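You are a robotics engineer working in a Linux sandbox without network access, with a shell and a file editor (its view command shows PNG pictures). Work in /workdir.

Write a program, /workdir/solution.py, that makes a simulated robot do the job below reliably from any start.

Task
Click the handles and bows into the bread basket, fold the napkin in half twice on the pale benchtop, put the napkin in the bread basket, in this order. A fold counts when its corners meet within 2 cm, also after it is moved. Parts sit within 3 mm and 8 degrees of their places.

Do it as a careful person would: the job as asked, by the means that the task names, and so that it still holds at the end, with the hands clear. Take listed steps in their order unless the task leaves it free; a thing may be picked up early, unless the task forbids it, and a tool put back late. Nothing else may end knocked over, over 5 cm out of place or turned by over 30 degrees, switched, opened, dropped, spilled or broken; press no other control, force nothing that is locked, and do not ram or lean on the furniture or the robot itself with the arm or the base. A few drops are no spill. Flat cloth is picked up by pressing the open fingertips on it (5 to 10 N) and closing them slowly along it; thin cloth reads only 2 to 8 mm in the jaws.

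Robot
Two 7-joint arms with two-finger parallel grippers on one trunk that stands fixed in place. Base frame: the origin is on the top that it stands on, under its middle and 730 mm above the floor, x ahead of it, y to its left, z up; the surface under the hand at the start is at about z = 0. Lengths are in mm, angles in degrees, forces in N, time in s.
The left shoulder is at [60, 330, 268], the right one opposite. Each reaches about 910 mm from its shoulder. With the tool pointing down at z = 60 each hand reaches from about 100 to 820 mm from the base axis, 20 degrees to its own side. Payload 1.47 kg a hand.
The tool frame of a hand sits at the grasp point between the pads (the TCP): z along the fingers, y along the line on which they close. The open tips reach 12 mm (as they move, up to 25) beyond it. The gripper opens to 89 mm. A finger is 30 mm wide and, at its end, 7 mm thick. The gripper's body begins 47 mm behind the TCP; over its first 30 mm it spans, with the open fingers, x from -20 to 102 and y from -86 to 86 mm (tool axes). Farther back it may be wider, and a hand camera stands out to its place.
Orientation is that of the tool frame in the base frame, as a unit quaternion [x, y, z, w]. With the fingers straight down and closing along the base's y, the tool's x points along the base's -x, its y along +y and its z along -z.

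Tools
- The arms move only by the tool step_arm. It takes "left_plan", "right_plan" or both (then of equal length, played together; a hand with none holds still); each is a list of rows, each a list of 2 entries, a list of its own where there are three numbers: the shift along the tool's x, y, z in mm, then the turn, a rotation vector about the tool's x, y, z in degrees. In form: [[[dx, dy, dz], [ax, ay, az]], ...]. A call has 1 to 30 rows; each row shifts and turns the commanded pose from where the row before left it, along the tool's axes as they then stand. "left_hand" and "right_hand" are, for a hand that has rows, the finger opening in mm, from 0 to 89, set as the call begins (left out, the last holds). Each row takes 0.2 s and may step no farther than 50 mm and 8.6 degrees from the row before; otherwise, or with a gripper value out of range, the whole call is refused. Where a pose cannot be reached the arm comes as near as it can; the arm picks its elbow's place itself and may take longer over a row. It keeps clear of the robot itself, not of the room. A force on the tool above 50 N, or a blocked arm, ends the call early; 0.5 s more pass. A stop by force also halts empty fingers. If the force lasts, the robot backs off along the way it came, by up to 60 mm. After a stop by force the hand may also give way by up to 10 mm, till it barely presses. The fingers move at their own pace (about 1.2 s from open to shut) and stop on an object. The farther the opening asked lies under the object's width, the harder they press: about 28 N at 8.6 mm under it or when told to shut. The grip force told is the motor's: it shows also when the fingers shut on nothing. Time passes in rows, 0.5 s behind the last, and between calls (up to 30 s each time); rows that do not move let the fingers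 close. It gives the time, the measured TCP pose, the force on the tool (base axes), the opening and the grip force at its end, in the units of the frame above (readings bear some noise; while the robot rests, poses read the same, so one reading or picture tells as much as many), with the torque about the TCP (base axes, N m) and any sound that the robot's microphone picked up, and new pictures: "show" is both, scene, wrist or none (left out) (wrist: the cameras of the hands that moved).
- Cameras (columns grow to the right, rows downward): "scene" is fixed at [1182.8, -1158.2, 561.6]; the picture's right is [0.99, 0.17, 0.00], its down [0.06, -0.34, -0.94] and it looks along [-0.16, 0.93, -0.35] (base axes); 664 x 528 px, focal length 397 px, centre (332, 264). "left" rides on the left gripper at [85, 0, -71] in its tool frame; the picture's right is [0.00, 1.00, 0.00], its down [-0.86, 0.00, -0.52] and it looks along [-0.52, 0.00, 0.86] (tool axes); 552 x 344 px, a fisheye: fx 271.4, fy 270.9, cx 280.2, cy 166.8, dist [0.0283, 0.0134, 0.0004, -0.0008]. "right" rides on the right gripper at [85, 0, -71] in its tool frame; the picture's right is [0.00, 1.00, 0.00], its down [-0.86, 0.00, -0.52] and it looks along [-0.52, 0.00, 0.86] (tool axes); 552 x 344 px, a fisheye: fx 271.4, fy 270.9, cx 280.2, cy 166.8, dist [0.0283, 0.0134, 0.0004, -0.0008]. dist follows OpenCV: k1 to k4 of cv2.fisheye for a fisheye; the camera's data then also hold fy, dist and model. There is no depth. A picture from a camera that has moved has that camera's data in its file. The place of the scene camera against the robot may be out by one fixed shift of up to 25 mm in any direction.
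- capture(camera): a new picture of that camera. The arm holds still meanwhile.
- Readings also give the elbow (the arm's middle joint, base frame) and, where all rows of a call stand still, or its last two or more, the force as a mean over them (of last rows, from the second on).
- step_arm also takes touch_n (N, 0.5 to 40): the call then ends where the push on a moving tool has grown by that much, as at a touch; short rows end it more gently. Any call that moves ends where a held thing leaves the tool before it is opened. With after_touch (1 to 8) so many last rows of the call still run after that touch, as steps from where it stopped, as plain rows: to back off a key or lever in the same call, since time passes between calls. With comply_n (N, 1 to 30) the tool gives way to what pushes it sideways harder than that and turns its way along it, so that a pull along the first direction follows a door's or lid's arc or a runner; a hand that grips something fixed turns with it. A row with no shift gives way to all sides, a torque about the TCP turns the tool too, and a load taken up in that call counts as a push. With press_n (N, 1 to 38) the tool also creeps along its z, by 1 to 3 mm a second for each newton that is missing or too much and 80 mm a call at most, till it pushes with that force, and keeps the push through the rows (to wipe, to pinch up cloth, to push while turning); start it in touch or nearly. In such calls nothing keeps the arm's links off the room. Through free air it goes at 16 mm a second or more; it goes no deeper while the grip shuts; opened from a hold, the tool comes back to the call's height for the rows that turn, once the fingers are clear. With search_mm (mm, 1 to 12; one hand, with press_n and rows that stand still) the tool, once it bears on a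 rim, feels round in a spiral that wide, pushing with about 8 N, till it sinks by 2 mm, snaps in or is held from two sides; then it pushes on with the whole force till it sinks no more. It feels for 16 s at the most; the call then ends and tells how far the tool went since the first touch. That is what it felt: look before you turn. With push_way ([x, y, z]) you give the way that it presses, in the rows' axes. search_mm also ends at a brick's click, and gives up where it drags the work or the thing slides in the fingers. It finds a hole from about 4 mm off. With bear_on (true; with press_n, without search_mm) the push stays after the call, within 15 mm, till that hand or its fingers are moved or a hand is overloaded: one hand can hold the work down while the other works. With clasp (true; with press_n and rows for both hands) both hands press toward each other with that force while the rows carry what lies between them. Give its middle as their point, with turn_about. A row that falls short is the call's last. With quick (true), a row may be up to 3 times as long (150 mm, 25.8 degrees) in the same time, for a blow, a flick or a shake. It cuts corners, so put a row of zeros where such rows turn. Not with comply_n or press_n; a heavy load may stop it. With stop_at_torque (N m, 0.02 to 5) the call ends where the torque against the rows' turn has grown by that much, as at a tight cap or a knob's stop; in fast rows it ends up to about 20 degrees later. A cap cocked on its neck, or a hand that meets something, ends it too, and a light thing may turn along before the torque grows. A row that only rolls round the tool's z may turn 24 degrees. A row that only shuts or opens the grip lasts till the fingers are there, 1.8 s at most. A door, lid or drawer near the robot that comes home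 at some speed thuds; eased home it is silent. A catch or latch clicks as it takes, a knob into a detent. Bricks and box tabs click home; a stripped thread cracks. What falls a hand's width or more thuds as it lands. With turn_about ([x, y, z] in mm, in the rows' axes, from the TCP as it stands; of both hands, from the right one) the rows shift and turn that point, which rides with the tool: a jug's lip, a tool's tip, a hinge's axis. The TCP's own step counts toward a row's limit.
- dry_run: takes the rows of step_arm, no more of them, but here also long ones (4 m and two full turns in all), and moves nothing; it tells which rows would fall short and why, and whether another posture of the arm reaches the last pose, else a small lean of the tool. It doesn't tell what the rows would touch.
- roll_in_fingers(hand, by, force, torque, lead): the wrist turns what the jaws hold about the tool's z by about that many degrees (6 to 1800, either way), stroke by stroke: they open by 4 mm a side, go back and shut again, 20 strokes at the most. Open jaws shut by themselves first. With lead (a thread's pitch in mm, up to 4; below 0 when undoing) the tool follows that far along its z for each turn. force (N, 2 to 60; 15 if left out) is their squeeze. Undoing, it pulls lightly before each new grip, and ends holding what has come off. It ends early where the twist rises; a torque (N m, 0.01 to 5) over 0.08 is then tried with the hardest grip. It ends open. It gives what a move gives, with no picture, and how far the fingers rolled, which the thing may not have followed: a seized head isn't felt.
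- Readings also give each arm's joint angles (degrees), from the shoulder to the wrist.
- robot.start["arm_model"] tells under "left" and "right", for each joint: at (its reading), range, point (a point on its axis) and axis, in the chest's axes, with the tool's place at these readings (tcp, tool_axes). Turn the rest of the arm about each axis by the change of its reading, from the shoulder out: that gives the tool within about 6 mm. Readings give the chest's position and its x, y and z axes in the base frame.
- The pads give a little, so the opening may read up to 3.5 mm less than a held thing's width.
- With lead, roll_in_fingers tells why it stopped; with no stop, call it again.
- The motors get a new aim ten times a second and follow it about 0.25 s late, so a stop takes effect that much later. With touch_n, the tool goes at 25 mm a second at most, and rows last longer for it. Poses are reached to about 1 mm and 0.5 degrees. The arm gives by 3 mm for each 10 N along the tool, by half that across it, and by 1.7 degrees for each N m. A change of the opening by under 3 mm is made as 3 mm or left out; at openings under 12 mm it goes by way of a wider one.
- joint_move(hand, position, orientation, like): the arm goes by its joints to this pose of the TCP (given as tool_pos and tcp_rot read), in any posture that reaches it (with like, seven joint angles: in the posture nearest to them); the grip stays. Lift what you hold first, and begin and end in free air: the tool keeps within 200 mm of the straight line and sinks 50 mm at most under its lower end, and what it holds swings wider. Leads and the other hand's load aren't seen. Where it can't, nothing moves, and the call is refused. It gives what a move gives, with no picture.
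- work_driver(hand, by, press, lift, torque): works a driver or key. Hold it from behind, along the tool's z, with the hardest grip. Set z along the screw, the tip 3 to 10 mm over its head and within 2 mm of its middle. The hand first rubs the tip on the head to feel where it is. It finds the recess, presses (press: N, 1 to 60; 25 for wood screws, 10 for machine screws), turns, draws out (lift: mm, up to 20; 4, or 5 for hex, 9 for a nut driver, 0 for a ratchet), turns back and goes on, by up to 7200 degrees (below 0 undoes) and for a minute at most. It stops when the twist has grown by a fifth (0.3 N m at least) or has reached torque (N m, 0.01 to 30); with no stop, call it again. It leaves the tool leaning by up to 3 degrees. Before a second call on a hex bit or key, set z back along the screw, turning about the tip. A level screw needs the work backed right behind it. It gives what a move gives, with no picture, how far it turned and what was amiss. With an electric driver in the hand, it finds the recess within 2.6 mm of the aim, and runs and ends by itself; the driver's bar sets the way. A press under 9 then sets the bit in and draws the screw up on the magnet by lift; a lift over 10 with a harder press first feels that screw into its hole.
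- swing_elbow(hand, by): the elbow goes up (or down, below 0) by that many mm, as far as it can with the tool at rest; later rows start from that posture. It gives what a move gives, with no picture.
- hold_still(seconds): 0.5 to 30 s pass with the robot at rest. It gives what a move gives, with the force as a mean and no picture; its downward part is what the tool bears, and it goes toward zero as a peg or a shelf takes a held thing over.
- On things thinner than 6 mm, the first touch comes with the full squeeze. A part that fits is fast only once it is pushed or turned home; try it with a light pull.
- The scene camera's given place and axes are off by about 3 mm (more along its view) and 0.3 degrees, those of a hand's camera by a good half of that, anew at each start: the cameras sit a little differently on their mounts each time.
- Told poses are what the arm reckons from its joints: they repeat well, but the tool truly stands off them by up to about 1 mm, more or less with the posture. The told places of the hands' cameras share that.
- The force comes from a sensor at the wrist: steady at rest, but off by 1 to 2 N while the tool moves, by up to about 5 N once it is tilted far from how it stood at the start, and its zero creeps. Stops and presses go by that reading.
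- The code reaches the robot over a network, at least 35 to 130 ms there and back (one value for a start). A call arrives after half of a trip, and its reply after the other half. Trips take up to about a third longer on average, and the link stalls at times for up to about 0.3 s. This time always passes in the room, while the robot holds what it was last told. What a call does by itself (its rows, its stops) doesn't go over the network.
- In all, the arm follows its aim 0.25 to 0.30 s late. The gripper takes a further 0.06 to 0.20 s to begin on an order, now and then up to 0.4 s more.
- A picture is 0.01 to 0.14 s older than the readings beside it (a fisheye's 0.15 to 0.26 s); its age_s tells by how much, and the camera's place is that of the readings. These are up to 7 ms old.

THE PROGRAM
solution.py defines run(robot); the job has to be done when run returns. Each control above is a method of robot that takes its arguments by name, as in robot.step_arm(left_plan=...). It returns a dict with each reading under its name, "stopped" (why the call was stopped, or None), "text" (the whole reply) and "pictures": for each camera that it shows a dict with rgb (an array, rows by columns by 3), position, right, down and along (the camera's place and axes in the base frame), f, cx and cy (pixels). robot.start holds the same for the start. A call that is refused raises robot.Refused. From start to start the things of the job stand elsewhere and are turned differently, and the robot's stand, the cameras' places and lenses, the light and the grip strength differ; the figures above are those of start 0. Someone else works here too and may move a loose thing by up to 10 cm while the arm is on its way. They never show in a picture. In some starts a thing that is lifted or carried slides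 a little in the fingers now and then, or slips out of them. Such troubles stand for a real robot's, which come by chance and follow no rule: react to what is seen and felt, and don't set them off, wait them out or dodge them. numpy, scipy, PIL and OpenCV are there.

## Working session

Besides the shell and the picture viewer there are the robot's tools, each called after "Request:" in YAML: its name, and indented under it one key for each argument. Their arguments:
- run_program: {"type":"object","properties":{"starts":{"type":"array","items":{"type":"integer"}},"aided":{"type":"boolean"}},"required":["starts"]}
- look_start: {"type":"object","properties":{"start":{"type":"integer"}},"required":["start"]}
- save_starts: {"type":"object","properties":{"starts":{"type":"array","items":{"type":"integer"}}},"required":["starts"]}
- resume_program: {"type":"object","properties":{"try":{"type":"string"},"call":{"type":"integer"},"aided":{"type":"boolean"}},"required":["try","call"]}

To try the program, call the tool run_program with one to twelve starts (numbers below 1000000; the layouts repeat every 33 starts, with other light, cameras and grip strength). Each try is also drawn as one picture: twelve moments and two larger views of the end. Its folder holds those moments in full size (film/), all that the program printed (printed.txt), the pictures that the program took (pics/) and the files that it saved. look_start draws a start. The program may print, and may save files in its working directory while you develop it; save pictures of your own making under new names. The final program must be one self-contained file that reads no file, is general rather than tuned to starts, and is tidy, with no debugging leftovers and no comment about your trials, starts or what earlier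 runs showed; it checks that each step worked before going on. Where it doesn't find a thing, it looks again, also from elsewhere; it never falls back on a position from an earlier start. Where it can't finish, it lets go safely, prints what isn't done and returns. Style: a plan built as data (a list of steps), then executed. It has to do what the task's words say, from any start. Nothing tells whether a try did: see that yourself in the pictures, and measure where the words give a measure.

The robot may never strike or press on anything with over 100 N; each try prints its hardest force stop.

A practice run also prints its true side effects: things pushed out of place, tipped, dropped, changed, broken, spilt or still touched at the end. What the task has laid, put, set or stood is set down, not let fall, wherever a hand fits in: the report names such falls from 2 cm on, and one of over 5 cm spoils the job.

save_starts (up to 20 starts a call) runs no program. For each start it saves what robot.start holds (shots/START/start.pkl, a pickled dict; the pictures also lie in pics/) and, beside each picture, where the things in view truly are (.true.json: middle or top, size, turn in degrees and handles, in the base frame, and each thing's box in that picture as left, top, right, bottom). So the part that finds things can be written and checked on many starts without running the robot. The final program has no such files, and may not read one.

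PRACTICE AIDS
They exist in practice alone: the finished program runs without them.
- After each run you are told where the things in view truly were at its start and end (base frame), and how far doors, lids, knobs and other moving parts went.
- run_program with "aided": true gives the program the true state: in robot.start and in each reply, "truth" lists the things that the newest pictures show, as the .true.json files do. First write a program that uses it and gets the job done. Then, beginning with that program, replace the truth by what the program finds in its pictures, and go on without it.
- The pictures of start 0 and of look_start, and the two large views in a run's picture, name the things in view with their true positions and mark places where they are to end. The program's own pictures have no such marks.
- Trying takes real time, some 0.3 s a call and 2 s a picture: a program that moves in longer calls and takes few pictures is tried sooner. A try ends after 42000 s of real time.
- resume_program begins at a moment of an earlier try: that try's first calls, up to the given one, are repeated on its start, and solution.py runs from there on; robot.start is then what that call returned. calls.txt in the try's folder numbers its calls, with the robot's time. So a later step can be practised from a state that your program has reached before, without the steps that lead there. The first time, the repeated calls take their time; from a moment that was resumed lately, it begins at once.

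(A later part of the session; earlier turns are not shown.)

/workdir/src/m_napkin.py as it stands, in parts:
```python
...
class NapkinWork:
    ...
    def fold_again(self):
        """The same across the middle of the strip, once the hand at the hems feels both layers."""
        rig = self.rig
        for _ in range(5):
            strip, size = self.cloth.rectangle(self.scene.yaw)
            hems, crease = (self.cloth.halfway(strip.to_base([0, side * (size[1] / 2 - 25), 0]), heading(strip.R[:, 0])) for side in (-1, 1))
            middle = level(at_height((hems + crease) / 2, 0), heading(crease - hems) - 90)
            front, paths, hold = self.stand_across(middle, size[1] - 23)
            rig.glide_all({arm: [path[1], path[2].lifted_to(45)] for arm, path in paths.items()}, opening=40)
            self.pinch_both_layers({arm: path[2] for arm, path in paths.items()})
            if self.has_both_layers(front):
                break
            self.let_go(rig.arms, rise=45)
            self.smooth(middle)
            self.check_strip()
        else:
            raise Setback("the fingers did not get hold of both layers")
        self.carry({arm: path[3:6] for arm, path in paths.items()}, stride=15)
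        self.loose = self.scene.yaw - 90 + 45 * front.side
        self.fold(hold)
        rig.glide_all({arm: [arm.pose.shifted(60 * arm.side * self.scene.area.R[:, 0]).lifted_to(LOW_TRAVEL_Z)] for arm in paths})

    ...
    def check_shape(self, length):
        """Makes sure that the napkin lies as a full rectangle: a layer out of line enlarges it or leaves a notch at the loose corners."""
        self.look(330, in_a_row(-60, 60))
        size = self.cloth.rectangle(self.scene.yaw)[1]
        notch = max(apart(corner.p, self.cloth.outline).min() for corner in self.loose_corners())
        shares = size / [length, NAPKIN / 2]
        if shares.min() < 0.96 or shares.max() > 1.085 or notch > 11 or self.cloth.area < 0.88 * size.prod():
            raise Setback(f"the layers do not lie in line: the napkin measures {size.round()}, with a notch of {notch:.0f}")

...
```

Request:
run_program:
  starts: [112,125,129,136,146,149,150,152,155,158,160,163]
  aided: true

```text
start 112: the program ran to its end; ended at 2345 s after 1372 calls; force stops 0; side effects: none; picture: runs/121_start112/film.png
truly, at the start (base frame, mm): rope handle middle [762.0, -318.0, 44.0], turned 160.0 degrees; rope handle middle [714.0, -302.0, 44.0], turned 160.0 degrees; twine bow middle [643.0, -343.0, 18.0], turned 46.0 degrees; twine bow middle [622.0, -232.0, 25.0], turned 160.0 degrees; twine bow middle [538.0, -259.0, 20.0], turned -121.0 degrees; napkin middle [331.0, -230.0, 14.0], its own corners [[470.0, -168.0, 1.0], [417.0, -215.0, 1.0], [173.0, -256.0, 1.0], [355.0, -283.0, 1.0]], 26% lying open; pale benchtop top [276.0, -247.0, 0.0], turned 135.0 degrees; bread basket top [187.0, 103.0, 5.0], turned 135.0 degrees; bread basket middle [187.0, 103.0, 23.0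], turned 135.0 degrees; wound flower pot middle [283.0, -657.0, 38.0], turned 135.0 degrees; handle board middle [658.0, -282.0, 11.0], turned 160.0 degrees; lantern foot middle [389.0, -764.0, 83.0], turned 135.0 degrees
truly, at the end (base frame, mm): rope handle middle [274.0, 9.0, 68.0], turned 136.0 degrees; twine bow middle [158.0, -42.0, 49.0], turned -45.0 degrees; twine bow middle [58.0, 57.0, 49.0], turned 135.0 degrees; twine bow middle [108.0, 8.0, 49.0], turned -45.0 degrees; napkin middle [493.0, -35.0, 2.0], its own corners [[657.0, -93.0, 4.0], [436.0, 126.0, 1.0], [434.0, 127.0, 1.0], [656.0, -91.0, 5.0]], 51% lying open; pale benchtop top [276.0, -247.0, 0.0], turned 135.0 degrees; bread basket top [191.0, 91.0, 5.0], turned 135.0 degrees; handle board middle [658.0, -282.0, 11.0], turned 160.0 degrees; bread basket middle [191.0, 91.0, 23.0], turned 135.0 degrees

start 125: the program ran to its end; ended at 2363 s after 1498 calls; force stops 1, the hardest at 136 N; side effects: bb cloth is still touched; picture: runs/121_start125/film.png
truly, at the start (base frame, mm): rope handle middle [748.0, -373.0, 44.0], turned 137.0 degrees; rope handle middle [711.0, -339.0, 44.0], turned 137.0 degrees; twine bow middle [551.0, -219.0, 16.0], turned 137.0 degrees; twine bow middle [694.0, -302.0, 19.0], turned 51.0 degrees; twine bow middle [622.0, -150.0, 14.0], turned -175.0 degrees; napkin middle [284.0, -130.0, 11.0], its own corners [[433.0, -96.0, 1.0], [372.0, -124.0, 1.0], [117.0, -152.0, 1.0], [305.0, -188.0, 1.0]], 27% lying open; pale benchtop top [276.0, -247.0, 0.0], turned 135.0 degrees; bread basket top [187.0, 103.0, 5.0], turned 135.0 degrees; bread basket middle [187.0, 103.0, 23.0], turned 135.0 degrees; handle board middle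 [667.0, -299.0, 11.0], turned 137.0 degrees
truly, at the end (base frame, mm): rope handle middle [748.0, -373.0, 44.0], turned 137.0 degrees; rope handle middle [89.0, 190.0, 62.0], turned -60.0 degrees; twine bow middle [551.0, -206.0, 11.0], turned 57.0 degrees; twine bow middle [694.0, -302.0, 19.0], turned 51.0 degrees; twine bow middle [642.0, -161.0, 14.0], turned -166.0 degrees; napkin middle [439.0, -142.0, 10.0], its own corners [[399.0, -200.0, 38.0], [525.0, -93.0, 1.0], [443.0, -34.0, 3.0], [544.0, -81.0, 1.0]], 37% lying open; pale benchtop top [276.0, -247.0, 0.0], turned 135.0 degrees; bread basket top [184.0, 100.0, 5.0], turned 136.0 degrees; handle board middle [667.0, -299.0, 11.0], turned 137.0 degrees; bread basket middle [184.0, 100.0, 23.0], turned 136.0 degrees; wound flower pot middle [283.0, -657.0, 38.0], turned 135.0 degrees

start 129: the program ran to its end; ended at 2153 s after 1257 calls; force stops 3, the hardest at 76 N; side effects: bb cloth is still touched; picture: runs/121_start129/film.png
truly, at the start (base frame, mm): rope handle middle [318.0, -665.0, 44.0], turned 88.0 degrees; rope handle middle [319.0, -615.0, 44.0], turned 88.0 degrees; twine bow middle [256.0, -505.0, 19.0], turned 71.0 degrees; twine bow middle [415.0, -560.0, 14.0], turned 88.0 degrees; twine bow middle [363.0, -435.0, 19.0], turned -168.0 degrees; napkin middle [89.0, -167.0, 14.0], its own corners [[225.0, -218.0, 1.0], [154.0, -207.0, 1.0], [-45.0, -77.0, 1.0], [87.0, -229.0, 1.0]], 26% lying open; pale benchtop top [70.0, -220.0, 0.0], turned 90.0 degrees; bread basket top [255.0, 90.0, 5.0], turned 90.0 degrees; handle board middle [321.0, -555.0, 11.0], turned 88.0 degrees; bread basket middle [255.0, 90.0, 23.0], turned 90.0 degrees
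truly, at the end (base frame, mm): rope handle middle [147.0, -172.0, 68.0], turned 78.0 degrees; rope handle middle [199.0, 57.0, 68.0], turned 77.0 degrees; twine bow middle [58.0, -32.0, 49.0], turned -102.0 degrees; twine bow middle [43.0, -100.0, 49.0], turned -102.0 degrees; twine bow middle [74.0, 36.0, 49.0], turned -103.0 degrees; napkin middle [338.0, -221.0, 170.0], its own corners [[333.0, -377.0, 27.0], [353.0, -373.0, 238.0], [349.0, -68.0, 237.0], [297.0, -80.0, 33.0]], 12% lying open; pale benchtop top [70.0, -220.0, 0.0], turned 90.0 degrees; bread basket top [173.0, -58.0, 5.0], turned 77.0 degrees; bread basket middle [173.0, -58.0, 23.0], turned 77.0 degrees; handle board middle [321.0, -555.0, 11.0], turned 88.0 degrees

start 136: the program ran to its end; ended at 2353 s after 1424 calls; force stops 0; side effects: bb handle0 on the floor; picture: runs/121_start136/film.png
truly, at the start (base frame, mm): rope handle middle [410.0, -567.0, 44.0], turned 91.0 degrees; rope handle middle [409.0, -517.0, 44.0], turned 91.0 degrees; twine bow middle [339.0, -362.0, 17.0], turned -45.0 degrees; twine bow middle [473.0, -417.0, 19.0], turned -103.0 degrees; twine bow middle [445.0, -322.0, 19.0], turned -47.0 degrees; napkin middle [241.0, -151.0, 15.0], its own corners [[370.0, -219.0, 1.0], [311.0, -204.0, 1.0], [131.0, -47.0, 1.0], [212.0, -187.0, 7.0]], 24% lying open; pale benchtop top [170.0, -120.0, 0.0], turned 90.0 degrees; bread basket top [355.0, 190.0, 5.0], turned 90.0 degrees; handle board middle [408.0, -457.0, 11.0], turned 91.0 degrees; bread basket middle [355.0, 190.0, 23.0], turned 90.0 degrees
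truly, at the end (base frame, mm): rope handle middle [447.0, -1355.0, -723.0], turned 3.0 degrees; rope handle middle [354.0, 306.0, 68.0], turned 90.0 degrees; twine bow middle [339.0, -362.0, 17.0], turned -45.0 degrees; twine bow middle [473.0, -417.0, 19.0], turned -103.0 degrees; twine bow middle [448.0, -315.0, 10.0], turned -36.0 degrees; napkin middle [474.0, -126.0, 4.0], its own corners [[557.0, -57.0, 4.0], [559.0, -60.0, 2.0], [554.0, -64.0, 1.0], [549.0, -61.0, 1.0]], 25% lying open; pale benchtop top [170.0, -120.0, 0.0], turned 90.0 degrees; bread basket top [354.0, 189.0, 5.0], turned 90.0 degrees; handle board middle [408.0, -457.0, 11.0], turned 91.0 degrees; bread basket middle [354.0, 189.0, 23.0], turned 90.0 degrees

start 146: the program ran to its end; ended at 2357 s after 1374 calls; force stops 1, the hardest at 84 N; side effects: none; picture: runs/121_start146/film.png
truly, at the start (base frame, mm): rope handle middle [344.0, -665.0, 44.0], turned 103.0 degrees; rope handle middle [332.0, -616.0, 44.0], turned 103.0 degrees; twine bow middle [238.0, -565.0, 14.0], turned -91.0 degrees; twine bow middle [249.0, -427.0, 10.0], turned -38.0 degrees; twine bow middle [326.0, -433.0, 19.0], turned 169.0 degrees; napkin middle [72.0, -180.0, 13.0], its own corners [[213.0, -233.0, 9.0], [148.0, -230.0, 1.0], [-28.0, -67.0, 1.0], [51.0, -247.0, 1.0]], 30% lying open; pale benchtop top [70.0, -220.0, 0.0], turned 90.0 degrees; bread basket top [255.0, 90.0, 5.0], turned 90.0 degrees; bread basket middle [255.0, 90.0, 23.0], turned 90.0 degrees; lantern foot middle [-215.0, -665.0, 83.0], turned 90.0 degrees
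truly, at the end (base frame, mm): rope handle middle [270.0, -51.0, 65.0], turned 79.0 degrees; rope handle middle [265.0, 189.0, 68.0], turned 91.0 degrees; twine bow middle [238.0, -565.0, 14.0], turned -91.0 degrees; twine bow middle [249.0, -427.0, 10.0], turned -38.0 degrees; twine bow middle [326.0, -433.0, 19.0], turned 169.0 degrees; napkin middle [296.0, -216.0, 2.0], its own corners [[449.0, -70.0, 1.0], [242.0, -61.0, 9.0], [245.0, -361.0, 3.0], [425.0, -383.0, 1.0]], 79% lying open; pale benchtop top [70.0, -220.0, 0.0], turned 90.0 degrees; bread basket top [266.0, 72.0, 5.0], turned 91.0 degrees; bread basket middle [266.0, 72.0, 23.0], turned 91.0 degrees; handle board middle [319.0, -558.0, 11.0], turned 103.0 degrees

start 149: the program ran to its end; ended at 2175 s after 1292 calls; force stops 0; side effects: bb cloth is still touched; picture: runs/121_start149/film.png
truly, at the start (base frame, mm): rope handle middle [399.0, -200.0, 44.0], turned 99.0 degrees; rope handle middle [392.0, -151.0, 44.0], turned 99.0 degrees; twine bow middle [305.0, 10.0, 19.0], turned 176.0 degrees; twine bow middle [409.0, -37.0, 25.0], turned 99.0 degrees; twine bow middle [418.0, 35.0, 19.0], turned 180.0 degrees; napkin middle [253.0, 190.0, 14.0], its own corners [[396.0, 155.0, 1.0], [322.0, 159.0, 1.0], [102.0, 259.0, 1.0], [259.0, 126.0, 1.0]], 31% lying open; pale benchtop top [120.0, 230.0, 0.0], turned 90.0 degrees; bread basket top [305.0, 540.0, 5.0], turned 90.0 degrees; handle board middle [382.0, -92.0, 11.0], turned 99.0 degrees; bread basket middle [305.0, 540.0, 23.0], turned 90.0 degrees
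truly, at the end (base frame, mm): rope handle middle [297.0, 539.0, 68.0], turned 102.0 degrees; rope handle middle [247.0, 769.0, 68.0], turned 102.0 degrees; twine bow middle [157.0, 629.0, 49.0], turned -78.0 degrees; twine bow middle [143.0, 697.0, 49.0], turned -79.0 degrees; twine bow middle [172.0, 560.0, 49.0], turned -78.0 degrees; napkin middle [225.0, 133.0, 14.0], its own corners [[227.0, 244.0, 1.0], [292.0, 40.0, 1.0], [206.0, 245.0, 3.0], [226.0, 45.0, 15.0]], 25% lying open; pale benchtop top [120.0, 230.0, 0.0], turned 90.0 degrees; bread basket top [272.0, 654.0, 5.0], turned 102.0 degrees; handle board middle [382.0, -92.0, 11.0], turned 99.0 degrees; bread basket middle [272.0, 654.0, 23.0], turned 102.0 degrees; dyed twine ball middle [-105.0, 795.0, 31.0], turned -50.0 degrees; gear board middle [75.0, -80.0, -335.0], turned 90.0 degrees

start 150: the program ran to its end; ended at 2244 s after 1366 calls; force stops 1, the hardest at 50 N; side effects: bb cloth is still touched; picture: runs/121_start150/film.png
truly, at the start (base frame, mm): rope handle middle [329.0, -607.0, 44.0], turned 88.0 degrees; rope handle middle [331.0, -557.0, 44.0], turned 88.0 degrees; twine bow middle [326.0, -526.0, 19.0], turned 7.0 degrees; twine bow middle [378.0, -370.0, 19.0], turned 17.0 degrees; twine bow middle [310.0, -363.0, 19.0], turned 42.0 degrees; napkin middle [131.0, -168.0, 16.0], its own corners [[252.0, -235.0, 1.0], [198.0, -221.0, 1.0], [-18.0, -93.0, 1.0], [117.0, -208.0, 9.0]], 26% lying open; pale benchtop top [120.0, -170.0, 0.0], turned 90.0 degrees; bread basket top [305.0, 140.0, 5.0], turned 90.0 degrees; bread basket middle [305.0, 140.0, 23.0], turned 90.0 degrees; handle board middle [333.0, -497.0, 11.0], turned 88.0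 degrees
truly, at the end (base frame, mm): rope handle middle [301.0, 251.0, 68.0], turned 90.0 degrees; napkin middle [356.0, -166.0, 6.0], its own corners [[505.0, -14.0, 1.0], [300.0, -6.0, 7.0], [294.0, -318.0, 4.0], [485.0, -314.0, 10.0]], 75% lying open; pale benchtop top [120.0, -170.0, 0.0], turned 90.0 degrees; bread basket top [301.0, 134.0, 5.0], turned 90.0 degrees; bread basket middle [301.0, 134.0, 23.0], turned 90.0 degrees; handle board middle [332.0, -502.0, 11.0], turned 89.0 degrees

start 152: the program ran to its end; ended at 2303 s after 1341 calls; force stops 0; side effects: bb cloth is still touched; picture: runs/121_start152/film.png
truly, at the start (base frame, mm): rope handle middle [370.0, -499.0, 44.0], turned 86.0 degrees; rope handle middle [374.0, -449.0, 44.0], turned 86.0 degrees; twine bow middle [415.0, -258.0, 16.0], turned -160.0 degrees; twine bow middle [417.0, -341.0, 25.0], turned 86.0 degrees; twine bow middle [346.0, -246.0, 10.0], turned -64.0 degrees; napkin middle [241.0, -78.0, 14.0], its own corners [[370.0, -173.0, 1.0], [303.0, -131.0, 1.0], [110.0, 34.0, 1.0], [184.0, -138.0, 1.0]], 29% lying open; pale benchtop top [120.0, -70.0, 0.0], turned 90.0 degrees; bread basket top [305.0, 240.0, 5.0], turned 90.0 degrees; handle board middle [378.0, -389.0, 11.0], turned 86.0 degrees; bread basket middle [305.0, 240.0, 23.0], turned 90.0 degrees
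truly, at the end (base frame, mm): rope handle middle [303.0, 118.0, 68.0], turned 90.0 degrees; rope handle middle [304.0, 353.0, 68.0], turned 90.0 degrees; napkin middle [317.0, -41.0, 7.0], its own corners [[241.0, -207.0, 2.0], [471.0, -142.0, 7.0], [341.0, 89.0, 5.0], [213.0, 29.0, 18.0]], 64% lying open; pale benchtop top [120.0, -70.0, 0.0], turned 90.0 degrees; bread basket top [303.0, 235.0, 5.0], turned 90.0 degrees; handle board middle [378.0, -388.0, 11.0], turned 86.0 degrees; band board middle [155.0, -380.0, -181.0], turned 90.0 degrees; bread basket middle [303.0, 235.0, 23.0], turned 90.0 degrees

start 155: the program ran to its end; ended at 2376 s after 1449 calls; force stops 0; side effects: bb cloth is still touched; picture: runs/121_start155/film.png
truly, at the start (base frame, mm): rope handle middle [681.0, -418.0, 44.0], turned 108.0 degrees; rope handle middle [666.0, -370.0, 44.0], turned 108.0 degrees; twine bow middle [699.0, -315.0, 19.0], turned 93.0 degrees; twine bow middle [644.0, -182.0, 19.0], turned 1.0 degrees; twine bow middle [540.0, -223.0, 14.0], turned -81.0 degrees; napkin middle [355.0, -200.0, 14.0], its own corners [[485.0, -141.0, 1.0], [439.0, -181.0, 1.0], [195.0, -230.0, 1.0], [393.0, -236.0, 1.0]], 27% lying open; pale benchtop top [276.0, -247.0, 0.0], turned 135.0 degrees; bread basket top [187.0, 103.0, 5.0], turned 135.0 degrees; handle board middle [648.0, -313.0, 11.0], turned 108.0 degrees; bread basket middle [187.0, 103.0, 23.0], turned 135.0 degrees; wound flower pot middle [283.0, -657.0, 38.0], turned 135.0 degrees
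truly, at the end (base frame, mm): rope handle middle [546.0, -432.0, 7.0], turned 97.0 degrees; twine bow middle [699.0, -315.0, 19.0], turned 93.0 degrees; twine bow middle [644.0, -182.0, 19.0], turned 1.0 degrees; twine bow middle [542.0, -223.0, 14.0], turned -85.0 degrees; napkin middle [370.0, -86.0, 8.0], its own corners [[439.0, -176.0, 5.0], [307.0, -30.0, 1.0], [368.0, 67.0, 1.0], [560.0, -82.0, 1.0]], 49% lying open; pale benchtop top [276.0, -247.0, 0.0], turned 135.0 degrees; bread basket top [181.0, 113.0, 5.0], turned 135.0 degrees; bread basket middle [181.0, 113.0, 23.0], turned 135.0 degrees; handle board middle [648.0, -313.0, 11.0], turned 108.0 degrees

start 158: the program ran to its end; ended at 2168 s after 1325 calls; force stops 0; side effects: none; picture: runs/121_start158/film.png
truly, at the start (base frame, mm): rope handle middle [748.0, -373.0, 44.0], turned 137.0 degrees; rope handle middle [711.0, -339.0, 44.0], turned 137.0 degrees; twine bow middle [551.0, -219.0, 16.0], turned 137.0 degrees; twine bow middle [694.0, -302.0, 19.0], turned 51.0 degrees; twine bow middle [622.0, -150.0, 14.0], turned -175.0 degrees; napkin middle [284.0, -130.0, 11.0], its own corners [[433.0, -96.0, 1.0], [372.0, -124.0, 1.0], [117.0, -152.0, 1.0], [305.0, -188.0, 1.0]], 27% lying open; pale benchtop top [276.0, -247.0, 0.0], turned 135.0 degrees; bread basket top [187.0, 103.0, 5.0], turned 135.0 degrees; handle board middle [667.0, -299.0, 11.0], turned 137.0 degrees; bread basket middle [187.0, 103.0, 23.0], turned 135.0 degrees; wound flower pot middle [283.0, -657.0, 38.0], turned 135.0 degrees
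truly, at the end (base frame, mm): rope handle middle [270.0, 15.0, 68.0], turned -45.0 degrees; rope handle middle [104.0, 180.0, 68.0], turned 135.0 degrees; twine bow middle [104.0, 14.0, 49.0], turned -44.0 degrees; twine bow middle [54.0, 64.0, 49.0], turned -45.0 degrees; twine bow middle [154.0, -35.0, 49.0], turned -46.0 degrees; napkin middle [488.0, -33.0, 3.0], its own corners [[433.0, 133.0, 10.0], [427.0, 124.0, 8.0], [650.0, -93.0, 1.0], [651.0, -88.0, 1.0]], 48% lying open; pale benchtop top [276.0, -247.0, 0.0], turned 135.0 degrees; bread basket top [187.0, 97.0, 5.0], turned 135.0 degrees; bread basket middle [187.0, 97.0, 23.0], turned 135.0 degrees; lantern foot middle [389.0, -764.0, 83.0], turned 135.0 degrees; handle board middle [667.0, -299.0, 11.0], turned 137.0 degrees; wound flower pot middle [283.0, -657.0, 38.0], turned 135.0 degrees; dyed twine ball middle [432.0, -891.0, 34.0], turned -5.0 degrees

start 160: the program ran to its end; ended at 2353 s after 1548 calls; force stops 0; side effects: bb cloth is still touched; picture: runs/121_start160/film.png
truly, at the start (base frame, mm): rope handle middle [700.0, -391.0, 44.0], turned 125.0 degrees; rope handle middle [672.0, -350.0, 44.0], turned 125.0 degrees; twine bow middle [530.0, -245.0, 19.0], turned -146.0 degrees; twine bow middle [617.0, -162.0, 19.0], turned -37.0 degrees; twine bow middle [697.0, -258.0, 10.0], turned -66.0 degrees; napkin middle [379.0, -190.0, 14.0], its own corners [[505.0, -130.0, 1.0], [442.0, -160.0, 1.0], [217.0, -229.0, 1.0], [424.0, -241.0, 1.0]], 31% lying open; pale benchtop top [276.0, -247.0, 0.0], turned 135.0 degrees; bread basket top [187.0, 103.0, 5.0], turned 135.0 degrees; wound flower pot middle [283.0, -657.0, 38.0], turned 135.0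 degrees; handle board middle [637.0, -301.0, 11.0], turned 125.0 degrees; bread basket middle [187.0, 103.0, 23.0], turned 135.0 degrees; lantern foot middle [389.0, -764.0, 83.0], turned 135.0 degrees
truly, at the end (base frame, mm): rope handle middle [265.0, 11.0, 68.0], turned -46.0 degrees; rope handle middle [103.0, 181.0, 68.0], turned 134.0 degrees; twine bow middle [99.0, 14.0, 49.0], turned -46.0 degrees; twine bow middle [618.0, -162.0, 19.0], turned -37.0 degrees; twine bow middle [51.0, 65.0, 49.0], turned -47.0 degrees; napkin middle [494.0, -30.0, 3.0], its own corners [[452.0, 119.0, 1.0], [642.0, -83.0, 1.0], [643.0, -82.0, 2.0], [457.0, 121.0, 1.0]], 45% lying open; pale benchtop top [276.0, -247.0, 0.0], turned 135.0 degrees; bread basket top [184.0, 96.0, 5.0], turned 134.0 degrees; handle board middle [637.0, -301.0, 11.0], turned 125.0 degrees; bread basket middle [184.0, 96.0, 23.0], turned 134.0 degrees

start 163: the program ran to its end; ended at 2100 s after 1325 calls; force stops 0; side effects: bb cloth is still touched; picture: runs/121_start163/film.png
truly, at the start (base frame, mm): rope handle middle [742.0, -371.0, 44.0], turned 140.0 degrees; rope handle middle [703.0, -339.0, 44.0], turned 140.0 degrees; twine bow middle [685.0, -302.0, 19.0], turned 12.0 degrees; twine bow middle [615.0, -168.0, 14.0], turned 133.0 degrees; twine bow middle [561.0, -267.0, 25.0], turned 140.0 degrees; napkin middle [300.0, -224.0, 15.0], its own corners [[430.0, -185.0, 1.0], [376.0, -225.0, 1.0], [148.0, -234.0, 1.0], [331.0, -275.0, 1.0]], 27% lying open; pale benchtop top [276.0, -247.0, 0.0], turned 135.0 degrees; bread basket top [187.0, 103.0, 5.0], turned 135.0 degrees; wound flower pot middle [283.0, -657.0, 38.0], turned 135.0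 degrees; handle board middle [657.0, -301.0, 11.0], turned 140.0 degrees; lantern foot middle [389.0, -764.0, 83.0], turned 135.0 degrees; bread basket middle [187.0, 103.0, 23.0], turned 135.0 degrees
truly, at the end (base frame, mm): rope handle middle [270.0, 15.0, 68.0], turned -44.0 degrees; twine bow middle [104.0, 15.0, 49.0], turned -45.0 degrees; twine bow middle [153.0, -34.0, 49.0], turned 135.0 degrees; twine bow middle [54.0, 64.0, 49.0], turned 136.0 degrees; napkin middle [477.0, -32.0, 5.0], its own corners [[472.0, 72.0, 7.0], [474.0, 72.0, 6.0], [465.0, 73.0, 3.0], [477.0, 69.0, 7.0]], 24% lying open; pale benchtop top [276.0, -247.0, 0.0], turned 135.0 degrees; bread basket middle [187.0, 98.0, 23.0], turned 135.0 degrees; handle board middle [658.0, -301.0, 11.0], turned 139.0 degrees
```

```bash
cd /workdir; for s in 112 125 129 136 146 149 150 152 155 158 160 163; do echo "== $s $(grep -c setback runs/121_start$s/log.txt) $(grep -h '^END\|PARTS TIMEOUT\|^NAPKIN' runs/121_start$s/log.txt | tr '\n' ' ' | cut -c1-220)"; sed -n '/^NAPKIN/,$p' runs/121_start$s/log.txt | grep -h "VAR\|GATE True\|FOLD2\|BASKET\|^done\|^setback\|EXC" | sed 's/^ *//; s/done: spread the napkin/S/; s/done: fold the napkin in half/F1/; s/setback (fold it in half again): /!2:/; s/setback (fold the napkin in half): /!1:/; s/the layers do not lie in line: the napkin measures//; s/VAR //; s/GATE True/*/; s/, with a notch of/n/; s/the fingers did not get hold of both layers/x5/' | tr '\n' ';' | cut -c1-1200; echo; done
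```

```text
== 112 13 END 895 basket [303,223] 0 ['[-117,-1,68]y1t0', '[118,1,68]y0t0', '[-71,117,49]y0t0', '[70,118,49]y0t0', '[0,117,49]y0t0'] NAPKIN 894.9 [[565,147,0],[98,613,0]] 
S;!1:the two hands do not get at the napkin;S;!1:the two hands do not get at the napkin;S;!1:the two hands do not get at the napkin;S;!1:the two hands do not get at the napkin;S;!1:the two hands do not get at the napkin;S;!1:the two hands do not get at the napkin;S;!1:the two hands do not get at the napkin;S;!1:the two hands do not get at the napkin;S;!1:the two hands do not get at the napkin;S;!1:the two hands do not get at the napkin;S;EXC TimeoutError('limit') [('run', 2650), ('execute', 2329), ('fold_once', 2099), ('fold', 2090), ('lay', 2585), ('g', 2558), ('let_go', 1819), ('glide_all', 398), ('play', 392), ('_ref', 2512), ('_lim', 2506)];

== 125 11 PARTS TIMEOUT NAPKIN 908.6 [[560,149,0],[90,612,0]] 
S;F1;C 13.6 3.1 t1249;!2: [311. 168.]n 5;S;F1;D 4.3 2.8 t1486;*;FOLD2 19 False t1527 n136;!2:again;S;F1;E 3.1 3.1 t2212;*;FOLD2 4 True t2252 n215;done: fold it in half again;BASKET 17 False t2314 n228;setback (lay it in the basket): again;EXC TimeoutError('limit') [('run', 2650), ('execute', 2329), ('spread', 2069), ('find_corners', 1770), ('g', 2558), ('look', 1757), ('look', 541), ('reach', 405), ('glide', 401), ('glide_all', 398), ('play', 392), ('_ref', 2512), ('_lim', 2506)];

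== 129 6 END 699 basket [300,220] 0 ['[-118,-1,68]y1t0', '[117,1,68]y1t0', '[-1,117,49]y1t0', '[-71,117,49]y1t0', '[69,118,49]y0t0'] NAPKIN 699.1 [[545,413,0],[-115,413,0]] 
S;F1;F 73.5 66.8 t1098;!2:the napkin is nowhere to be seen;setback (spread the napkin): the napkin has left the fingers;setback (spread the napkin): the left hand did not get to its place: stopped in row 3 (left hand): the force on the tool passed its limit at 67 N (the readings are from after the stop); the commanded pose is now the measured one;setback (spread the napkin): the left hand did not get to its place: stopped in row 3 (left hand): the force on the tool passed its limit at 73 N (the readings are from after the stop); the commanded pose is now the measured one;setback (spread the napkin): the left hand did not get to its place: stopped in row 4 (left hand): the force on the tool passed its limit at 76 N (the readings are from after the stop); the commanded pose is now the measured one;setback (spread the napkin): the left hand did not get to its place: out of reach;EXC TimeoutError('limit') [('run', 2650), ('execute', 2329), ('spread', 2076), ('g', 2558), ('hang_by_hem', 1996), ('g', 2558), ('hang', 1991), ('g', 2558), ('draw_taut', 1983), ('carry', 1807), ('glide_all', 398), ('play', 392), ('_ref', 2512), ('_lim', 2506)];

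== 136 6 PARTS TIMEOUT NAPKIN 901.8 [[456,513,0],[-204,513,0]] 
S;F1;C 2.8 9.7 t1355;D 2.8 2.3 t1460;E 2.1 2.8 t1552;F 7.1 8.7 t1645;!2: [318. 154.]n 11;setback (spread the napkin): the napkin has left the fingers;S;F1;G 3.2 6.0 t2225;B 3.9 2.8 t2322;*;EXC TimeoutError('limit') [('run', 2650), ('execute', 2330), ('check2', 2641), ('look', 537), ('travel', 501), ('swing_to', 2497), ('swing_to', 434), ('swing', 444), ('_ref', 2512), ('_lim', 2506)];

== 146 11 PARTS TIMEOUT NAPKIN 900.4 [[556,414,0],[-104,413,0]] 
S;F1;E 3.6 3.6 t1311;*;FOLD2 7 True t1351 n183;!2:again;S;F1;F 72.9 63.6 t1802;!2:the napkin is nowhere to be seen;setback (spread the napkin): the napkin could not be carried: stopped in row 5 (left hand): the force on the tool passed its limit at 84 N (the readings are from after the stop); the commanded pose is now the measured one;S;EXC TimeoutError('limit') [('run', 2650), ('execute', 2329), ('fold_once', 2097), ('g', 2558), ('take_pair', 1972), ('<genexpr>', 1972), ('stand_over', 1965), ('reach', 405), ('glide', 401), ('glide_all', 398), ('play', 392), ('_ref', 2512), ('_lim', 2506)];

== 149 6 END 722 basket [311,224] 0 ['[-118,0,68]y0t0', '[117,-1,68]y0t0', '[0,117,49]y-1t0', '[70,117,49]y-1t0', '[-70,118,49]y0t0'] NAPKIN 722.4 [[106,462,0],[-554,462,0]] 
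S;F1;D 2.9 3.2 t1043;E 9.4 4.3 t1103;F 68.0 71.3 t1161;!2: [112. 155.]n 25;setback (spread the napkin): the fingers did not get hold of the napkin;setback (spread the napkin): the napkin is nowhere to be seen;S;!1: [326. 159.]n 16;S;F1;G 3.6 3.6 t2029;*;FOLD2 22 False t2068 n201;!2:again;EXC TimeoutError('limit') [('run', 2650), ('execute', 2329), ('spread', 2076), ('g', 2558), ('put_down', 1839), ('g', 2558), ('let_go', 1815), ('play', 392), ('_ref', 2512), ('_lim', 2506)];

== 150 4 END 794 basket [307,224] 0 ['[-118,0,68]y0t0', '[117,0,68]y0t0', '[-70,117,49]y1t0', '[70,117,49]y0t0', '[0,117,49]y-1t0'] NAPKIN 793.9 [[503,465,0],[-157,465,0]] 
setback (spread the napkin): the napkin would not open out;setback (spread the napkin): the napkin is nowhere to be seen;S;F1;C 6.4 22.0 t1967;D 3.2 2.8 t2068;E 3.2 2.4 t2155;!2: [319. 157.]n 11;EXC TimeoutError('limit') [('run', 2650), ('execute', 2329), ('spread', 2076), ('g', 2558), ('hang_by_hem', 1997), ('g', 2558), ('let_go', 1815), ('play', 392), ('_ref', 2512), ('_lim', 2506)];

== 152 5 END 853 basket [310,221] 0 ['[-117,0,68]y0t0', '[118,-1,68]y0t0', '[-69,117,49]y0t0', '[71,117,49]y1t0', '[1,117,49]y0t0'] NAPKIN 853.1 [[405,464,0],[-255,463,0]] 
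S;F1;F 72.4 69.2 t1332;!2: [169. 246.]n 58;setback (spread the napkin): the fingers did not get hold of the napkin;setback (spread the napkin): the napkin has left the fingers;setback (spread the napkin): the napkin would not open out;EXC TimeoutError('limit') [('run', 2650), ('execute', 2329), ('spread', 2076), ('g', 2558), ('dangle', 1908), ('take_single', 1862), ('pinch', 1795), ('g', 2558), ('gather', 1788), ('play', 392), ('_ref', 2512), ('_lim', 2506)];

== 155 7 PARTS TIMEOUT NAPKIN 926.0 [[564,145,0],[99,613,0]] 
setback (spread the napkin): the napkin would not open out;S;F1;!2:the two hands do not get at the strip;S;F1;!2:the two hands do not get at the strip;S;F1;E 2.0 2.3 t1960;!2:the two hands do not get at the strip;EXC TimeoutError('limit') [('run', 2650), ('execute', 2329), ('spread', 2076), ('g', 2558), ('hang_on', 2028), ('hand_over', 2032), ('g', 2558), ('let_go', 1819), ('glide_all', 398), ('play', 392), ('_ref', 2512), ('_lim', 2506)];

== 158 2 END 716 basket [308,219] 0 ['[-117,-1,68]y0t0', '[117,0,68]y0t0', '[0,117,49]y1t0', '[71,117,49]y0t0', '[-70,117,49]y-1t0'] NAPKIN 716.3 [[562,143,0],[97,611,0]] 
S;F1;D 3.2 4.3 t1390;!2:the two hands do not get at the strip;S;F1;E 3.2 3.2 t1680;!2:the two hands do not get at the strip;S;EXC TimeoutError('limit') [('run', 2650), ('execute', 2330), ('check_strip', 2211), ('check_shape', 2203), ('g', 2558), ('look', 1757), ('look', 541), ('reach', 405), ('glide', 401), ('glide_all', 398), ('play', 392), ('_ref', 2512), ('_lim', 2506)];

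== 160 3 PARTS TIMEOUT NAPKIN 901.9 [[567,150,0],[98,614,0]] 
setback (spread the napkin): the napkin would not open out;setback (spread the napkin): the napkin would not open out;S;F1;EXC TimeoutError('limit') [('run', 2650), ('execute', 2329), ('fold_again', 2155), ('both', 2619), ('<lambda>', 2617), ('g', 2558), ('gather', 1790), ('glide_all', 398), ('play', 392), ('_ref', 2512), ('_lim', 2506)];

== 163 4 END 650 basket [313,222] 0 ['[-117,0,68]y1t0', '[118,1,68]y0t0', '[0,117,49]y0t0', '[-69,117,49]y0t0', '[70,118,49]y1t0'] NAPKIN 649.7 [[567,148,0],[100,614,0]] 
S;F1;G 3.1 5.3 t1000;*;FOLD2 23 False t1042 n120;!2:again;S;F1;!2:the two hands do not get at the strip;S;F1;B 3.1 2.4 t1448;*;FOLD2 24 False t1489 n167;!2:again;S;F1;C 3.6 3.6 t2080;*;EXC TimeoutError('limit') [('run', 2650), ('execute', 2329), ('fold_again', 2165), ('fold', 2090), ('lay', 2585), ('g', 2558), ('let_go', 1819), ('glide_all', 398), ('play', 392), ('_ref', 2512), ('_lim', 2506)];
```

```bash
cd /workdir; ls runs/121_start112; ls -la --time-style=full-iso runs | tail -16; for s in 125 136; do echo "=== $s"; sed -n '1,/^NAPKIN/p' runs/121_start$s/log.txt | cut -c1-190; done
```

```text
calls.pkl
calls.txt
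film
film.png
log.pkl
log.txt
out.pkl
pics
printed.txt
solution.py
drwxr-xr-x   4 agent agent  4096 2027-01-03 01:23:51.884556757 +0000 119_start129
drwxr-xr-x   4 agent agent  4096 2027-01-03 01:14:22.320535940 +0000 119_start132
drwxr-xr-x   4 agent agent  4096 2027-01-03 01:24:52.380558968 +0000 119_start136
drwxr-xr-x   4 agent agent  4096 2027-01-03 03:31:32.796836757 +0000 120_start4
drwxr-xr-x   4 agent agent  4096 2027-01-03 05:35:41.993109019 +0000 121_start112
drwxr-xr-x   4 agent agent  4096 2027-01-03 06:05:16.821173888 +0000 121_start125
drwxr-xr-x   4 agent agent  4096 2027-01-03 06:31:30.433231402 +0000 121_start129
drwxr-xr-x   4 agent agent  4096 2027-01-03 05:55:18.037152002 +0000 121_start136
drwxr-xr-x   4 agent agent  4096 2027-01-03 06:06:15.705176040 +0000 121_start146
drwxr-xr-x   4 agent agent  4096 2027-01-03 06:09:08.869182369 +0000 121_start149
drwxr-xr-x   4 agent agent  4096 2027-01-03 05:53:11.397147374 +0000 121_start150
drwxr-xr-x   4 agent agent  4096 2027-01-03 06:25:08.549217444 +0000 121_start152
drwxr-xr-x   4 agent agent  4096 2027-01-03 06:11:26.397187395 +0000 121_start155
drwxr-xr-x   4 agent agent  4096 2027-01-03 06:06:31.361176612 +0000 121_start158
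drwxr-xr-x   4 agent agent  4096 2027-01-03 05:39:38.849117676 +0000 121_start160
drwxr-xr-x   4 agent agent  4096 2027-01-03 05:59:07.869160403 +0000 121_start163
=== 125
done: find the things on the bench
  97 take top r l40 hold [0,13] o 8.7  firm
    approach l40 short 5.8 t0
   dabs 466 120 [-0.1,0.5,6.2] [1.6,-0.9,5.7] [-7.1,-0.6,13.4] [1.1,-6.3,13.7] [-12.7,2.5,13.5] o 10.8 basket [1.8,-0.8]y0.1
setback (click in the left handle): the left handle does not go into its holes
    approach l0 short -8.3 t40
   laid [-320,360]
   fallen 230 t93(93) d[0.8,0.1,0.6] y1 at[566,-510,7]
  532 take foot r l-43 hold [-11,2] o 11.2 t93(93) d[0.8,0.1,0.6] y1 at[566,-510,7] firm
    approach l50 short 8.4 t0
   dabs 567 5 [0.1,-1.1,7.2] [1.2,0.7,7.9] [-1.0,-0.7,8.3] [1.0,-1.2,4.6] [1.1,-1.8,3.2] o 13.9 basket [1.5,1.1]y-0.2
    approach l14 short 3.9 
   pressed 38 594 False z 131
setback (click in the left handle): the left handle has not clicked
    approach l14 short 4.4 
   pressed 38 620 False z 131
setback (click in the left handle): the left handle has not clicked
    approach l14 short 4.9 
   pressed 38 642 False z 131
setback (click in the left handle): the left handle has not clicked
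    approach l14 short 5.0 
   pressed 38 676 False z 131
setback (click in the left handle): the left handle has not clicked
    approach l14 short 4.7 
   pressed 38 706 False z 131
setback (click in the left handle): the left handle has not clicked
    approach l14 short 4.7 
   !! step_arm 731.0 stopped in row 10 (right hand): the force on the tool passed its limit at 136 N (the readings are from after the stop); the commanded pose is now the 
   pressed 38 733 False z 118
setback (click in the left handle): the left handle has not clicked
    approach l14 short -6.2 
setback (click in the left handle): the left handle has not clicked
PARTS TIMEOUT
NAPKIN 908.6 [[560,149,0],[90,612,0]]
=== 136
done: find the things on the bench
  91 take top r l0 hold [0,13] o 8.7  firm
    approach l0 short 9.3 t0
   dabs 116 2 [0.5,0.5,6.4] [0.2,0.6,2.4] o 10.8 basket [-0.3,-0.7]y-0.1
   pressed 25 120 True dz -0.3
done: click in the left handle
  149 take top r l-0 hold [0,12] o 8.7  firm
   !! step_arm 163.4 stopped in row 1 (right hand): the held thing left the tool; the commanded pose is now the measured one
   dabs 163 0  o 0.0 basket [0.4,-0.1]y-0.1
setback (click in the right handle): the right hand did not get to its place: stopped in row 1 (right hand): the held thing left the tool; the commanded pose is now the measured one
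    approach l-28 short -40.5 t28
   laid []
setback (click in the right handle): the fallen handle is nowhere to be seen
setback (click in the right handle): the fallen handle is nowhere to be seen
   fallen 230 t90(0) d[-30.7,792.0,55.8] y-36 at[354,306,68]
setback (click in the right handle): no hand gets at the handle
PARTS TIMEOUT
NAPKIN 901.8 [[456,513,0],[-204,513,0]]
```

```bash
cd /workdir && for s in 146 155 160 112; do echo "=== $s"; sed -n '1,/^NAPKIN/p' runs/121_start$s/log.txt | grep -v "^done\|measure" | sed 's/^ *//; s/(click in the \([a-z]*\) \([a-z]*\))//' | cut -c1-150; done
```

```text
=== 146
99 take top r l0 hold [0,12] o 8.4  firm
approach l-0 short -1.6 t0
dabs 127 2 [-0.1,-0.2,-1.7] [1.5,0.4,-8.6] o 10.5 basket [0.3,1.1]y0.2
pressed 25 132 True dz -12.1
157 take top r l0 hold [0,13] o 8.8  firm
setback : the handle has slipped
approach l-14 short -53.9 t13
laid []
fallen 230 t93(93) d[0.8,0.5,0.6] y-1 at[89,-760,7]
254 take foot r l-43 hold [-10,2] o 11.1 t93(93) d[0.8,0.5,0.6] y-1 at[89,-760,7] firm
setback : the handle has slipped
approach l-14 short -79.7 t64
laid []
fallen 230 t93(93) d[0.2,-0.7,1.0] y1 at[176,112,12]
approach l-43 short 16.2 
setback : the fingers met something on their way to the handle
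fallen 230 t93(93) d[-0.2,0.8,1.8] y-0 at[176,112,12]
391 take foot r l-3 hold [0,1] o 12.0 t93(93) d[-0.2,0.8,1.8] y-0 at[176,112,12] 
approach l-3 short -3.3 t93
laid [80,120]
fallen 230 t93(93) d[1.4,-0.2,0.6] y-0 at[342,-125,7]
459 take foot r l-43 hold [-11,3] o 11.1 t93(93) d[1.4,-0.2,0.6] y-0 at[342,-125,7] firm
approach l50 short 10.3 t0
dabs 537 20 [0.2,0.2,9.0] [-1.1,-0.7,10.2] [-0.6,1.7,9.2] [0.6,-1.2,9.7] [1.6,0.7,3.6] o 14.5 basket [0.0,1.7]y-0.1
approach l0 short 5.9 
pressed 38 573 False z 121
setback : the right handle has not clicked
approach l0 short -4.7 
setback : the right handle has not clicked
setback : the fallen handle is nowhere to be seen
setback : the fallen handle is nowhere to be seen
setback : the fingers missed the handle
PARTS TIMEOUT
NAPKIN 900.4 [[556,414,0],[-104,413,0]]
=== 155
100 take top r l40 hold [0,13] o 9.0  firm
approach l40 short 18.9 t0
dabs 406 100 [-0.1,0.1,19.4] [-1.6,-0.3,18.8] [0.1,5.4,13.8] [1.1,-5.8,13.6] [-7.0,4.5,7.0] o 9.4 basket [1.1,0.1]y-0.3
pressed 25 411 False dz -21.7
approach l40 short -6.3 t0
dabs 420 0  o 9.4 basket [1.1,0.1]y-0.3
setback : the left handle does not go into its holes
approach l-14 short 3.1 t54
laid [-240,360]
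fallen 230 t93(93) d[-1.0,-0.5,0.6] y0 at[480,-359,7]
494 take foot l l-43 hold [-10,3] o 11.7 t93(93) d[-1.0,-0.5,0.6] y0 at[480,-359,7] firm
approach l50 short 9.7 t0
dabs 536 2 [0.1,0.2,7.9] [0.1,-0.5,3.5] o 13.7 basket [-0.7,1.4]y-0.6
approach l28 short -6.4 
setback : the left handle has not clicked
setback : the fallen handle is nowhere to be seen
765 take top r l40 hold [-1,13] o 9.0  firm
approach l40 short 26.6 t0
dabs 857 26 [-0.1,-0.1,27.9] [2.0,0.7,26.0] [2.5,-4.1,23.2] [2.6,-4.6,22.9] [2.9,-4.4,20.2] o 9.4 basket [-0.1,0.8]y-0.3
pressed 25 861 False dz 15.3
approach l40 short -0.8 t0
dabs 902 8 [-0.6,-0.1,-0.7] [0.9,-0.1,-1.3] [-0.1,0.5,-1.4] [0.4,2.0,-3.6] [-1.6,0.7,-4.3] o 9.4 basket [-0.1,0.8]y-0.3
PARTS TIMEOUT
approach l-14 short -3.6 t54
laid [-240,360]
NAPKIN 926.0 [[564,145,0],[99,613,0]]
=== 160
96 take top r l40 hold [0,13] o 8.6  firm
approach l40 short 9.2 t0
dabs 128 1 [-0.6,0.2,2.1] o 10.8 basket [0.7,-0.2]y-0.2
pressed 25 132 True dz -0.1
156 take top r l-0 hold [-1,13] o 8.6  firm
approach l-0 short 9.2 t0
dabs 186 4 [-0.2,0.7,8.1] [-0.0,-0.7,9.0] [0.8,0.3,9.1] [-1.1,0.5,2.1] o 10.8 basket [0.1,-2.1]y-0.5
pressed 25 190 False dz 1.1
approach l0 short 10.7 t0
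dabs 513 120 [-0.6,-0.3,10.8] [1.8,-0.2,10.9] [7.4,1.2,9.5] [6.9,2.4,9.7] [7.3,1.1,9.9] o 10.8 basket [0.1,-2.1]y-0.5
setback : the right handle does not go into its holes
approach l0 short -8.7 t0
laid [-280,360]
fallen 230 t93(93) d[0.0,0.6,0.6] y1 at[516,-383,7]
574 take foot r l-43 hold [-10,1] o 11.5 t93(93) d[0.0,0.6,0.6] y1 at[516,-383,7] firm
approach l50 short 8.2 t0
dabs 600 1 [0.2,-0.6,1.0] o 14.0 basket [1.1,-0.8]y0.2
approach l0 short -0.3 
pressed 38 627 True z 123
see []
672 take loops r l-21 hold [-7,4] o 37.4 t49(52) d[0.5,0.7,1.2] y-0 firm
approach l35 short 7.7 t0
dabs 699 3 [-0.1,-0.7,6.9] [0.9,0.4,7.5] [-0.9,0.7,1.0] o 46.8 basket [-0.4,-1.3]y0.1
see ['t0(0) d[-1.7,-0.4,-0.2] y0 Y-1']
approach l0 short -1.2 
pressed 38 746 True z 86
785 take loops r l-50 hold [-12,3] o 37.4 t90(90) d[-1.7,-0.7,0.7] y1 firm
approach l41 short 8.6 t1
dabs 805 1 [-0.1,0.1,1.2] o 46.8 basket [1.3,0.3]y0.2
see ['t0(0) d[0.3,0.8,0.0] y-0 Y-4']
straightened 851
see ['t0(0) d[0.1,0.3,0.1] y0 Y0']
approach l14 short -0.7 
pressed 38 887 True z 89
PARTS TIMEOUT
NAPKIN 901.9 [[567,150,0],[98,614,0]]
=== 112
103 take top r l40 hold [0,13] o 9.2  firm
approach l40 short 7.0 t0
dabs 145 6 [0.9,0.2,8.1] [-1.7,-0.3,8.3] [2.7,-0.6,7.7] [3.0,1.4,7.7] [4.1,0.2,1.4] o 10.8 basket [0.2,0.1]y0.0
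pressed 25 150 False dz -6.1
approach l40 short 6.0 t0
dabs 165 2 [0.0,-0.7,5.9] [-1.7,0.6,-1.1] o 10.8 basket [0.2,0.1]y0.0
approach l14 short 0.3 
pressed 38 193 False z 85
setback : the left handle has not clicked
approach l14 short -0.0 
pressed 38 218 True z 124
241 take top r l0 hold [0,13] o 8.8  firm
approach l0 short 2.9 t0
dabs 265 1 [0.1,0.1,-4.2] o 10.8 basket [-0.1,-0.1]y0.6
pressed 25 269 True dz -6.0
see ['t0(0) d[-0.4,-0.6,1.0] y-0 ']
321 take loops r l0 hold [-1,8] o 37.9 t0(0) d[-0.1,0.1,0.8] y-0 firm
approach l-2 short 7.6 t0
dabs 345 1 [0.0,0.3,0.3] o 44.4 basket [-1.1,0.4]y-0.5
see ['t8(0) d[-0.4,-1.3,-0.4] y0 Y16']
straightened 366
setback : the left bow does not stand in line
see ['t11(0) d[-0.5,-1.6,0.1] y0 Y16']
395 take loops r l-1 hold [0,9] o 46.8 t11(0) d[-0.5,-1.6,0.1] y0 firm
approach l4 short 8.4 t0
dabs 424 3 [0.1,-0.2,8.1] [0.1,1.7,8.4] [-0.6,-1.2,0.8] o 46.8 basket [-0.4,0.3]y-0.1
see ['t0(0) d[0.6,0.5,-0.4] y0 Y-6']
straightened 444
setback : the left bow does not stand in line
see ['t0(0) d[-0.4,0.7,0.7] y-0 Y-6']
490 take loops r l0 hold [0,9] o 46.8 t0(0) d[-0.4,0.7,0.7] y-0 firm
approach l-2 short 8.9 t0
dabs 520 4 [0.3,-0.2,8.8] [-0.8,2.0,1.6] [4.6,1.6,8.9] [-0.7,1.8,1.7] o 46.8 basket [-0.2,0.7]y0.1
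see ['t0(0) d[-0.6,0.0,0.3] y-0 Y0']
approach l-14 short -0.2 
pressed 38 563 True z 89
602 take loops r l-38 hold [6,2] o 37.9 t98(99) d[-1.5,1.1,-0.2] y-0 firm
approach l59 short 9.2 t0
dabs 647 8 [0.3,-0.3,9.1] [0.2,1.4,9.1] [-0.6,3.5,1.7] [4.6,3.3,9.2] [-0.5,3.1,2.1] o 46.0 basket [-0.7,0.7]y-0.3
see ['t0(0) d[0.4,0.2,0.1] y0 Y-9']
straightened 694
see ['t0(0) d[0.3,-0.3,-0.1] y-0 Y0']
approach l0 short -1.2 
pressed 38 732 True z 87
765 take loops r l-28 hold [-6,3] o 37.9 t96(99) d[1.1,-0.3,-0.8] y-0 
approach l-23 short -1.0 t78
laid [-440,360]
813 take loops r l-40 hold [-11,3] o 38.4 t90(90) d[0.2,-0.6,-0.2] y-1 firm
approach l48 short 9.2 t0
dabs 840 1 [-0.4,0.1,2.3] o 46.8 basket [-0.1,0.1]y-0.2
see ['t0(0) d[-0.8,-0.2,0.7] y0 Y0']
approach l14 short -0.8 
pressed 38 882 True z 89
END 895 basket [303,223] 0 ['[-117,-1,68]y1t0', '[118,1,68]y0t0', '[-71,117,49]y0t0', '[70,118,49]y0t0', '[0,117,49]y0t0']
NAPKIN 894.9 [[565,147,0],[98,613,0]]
```

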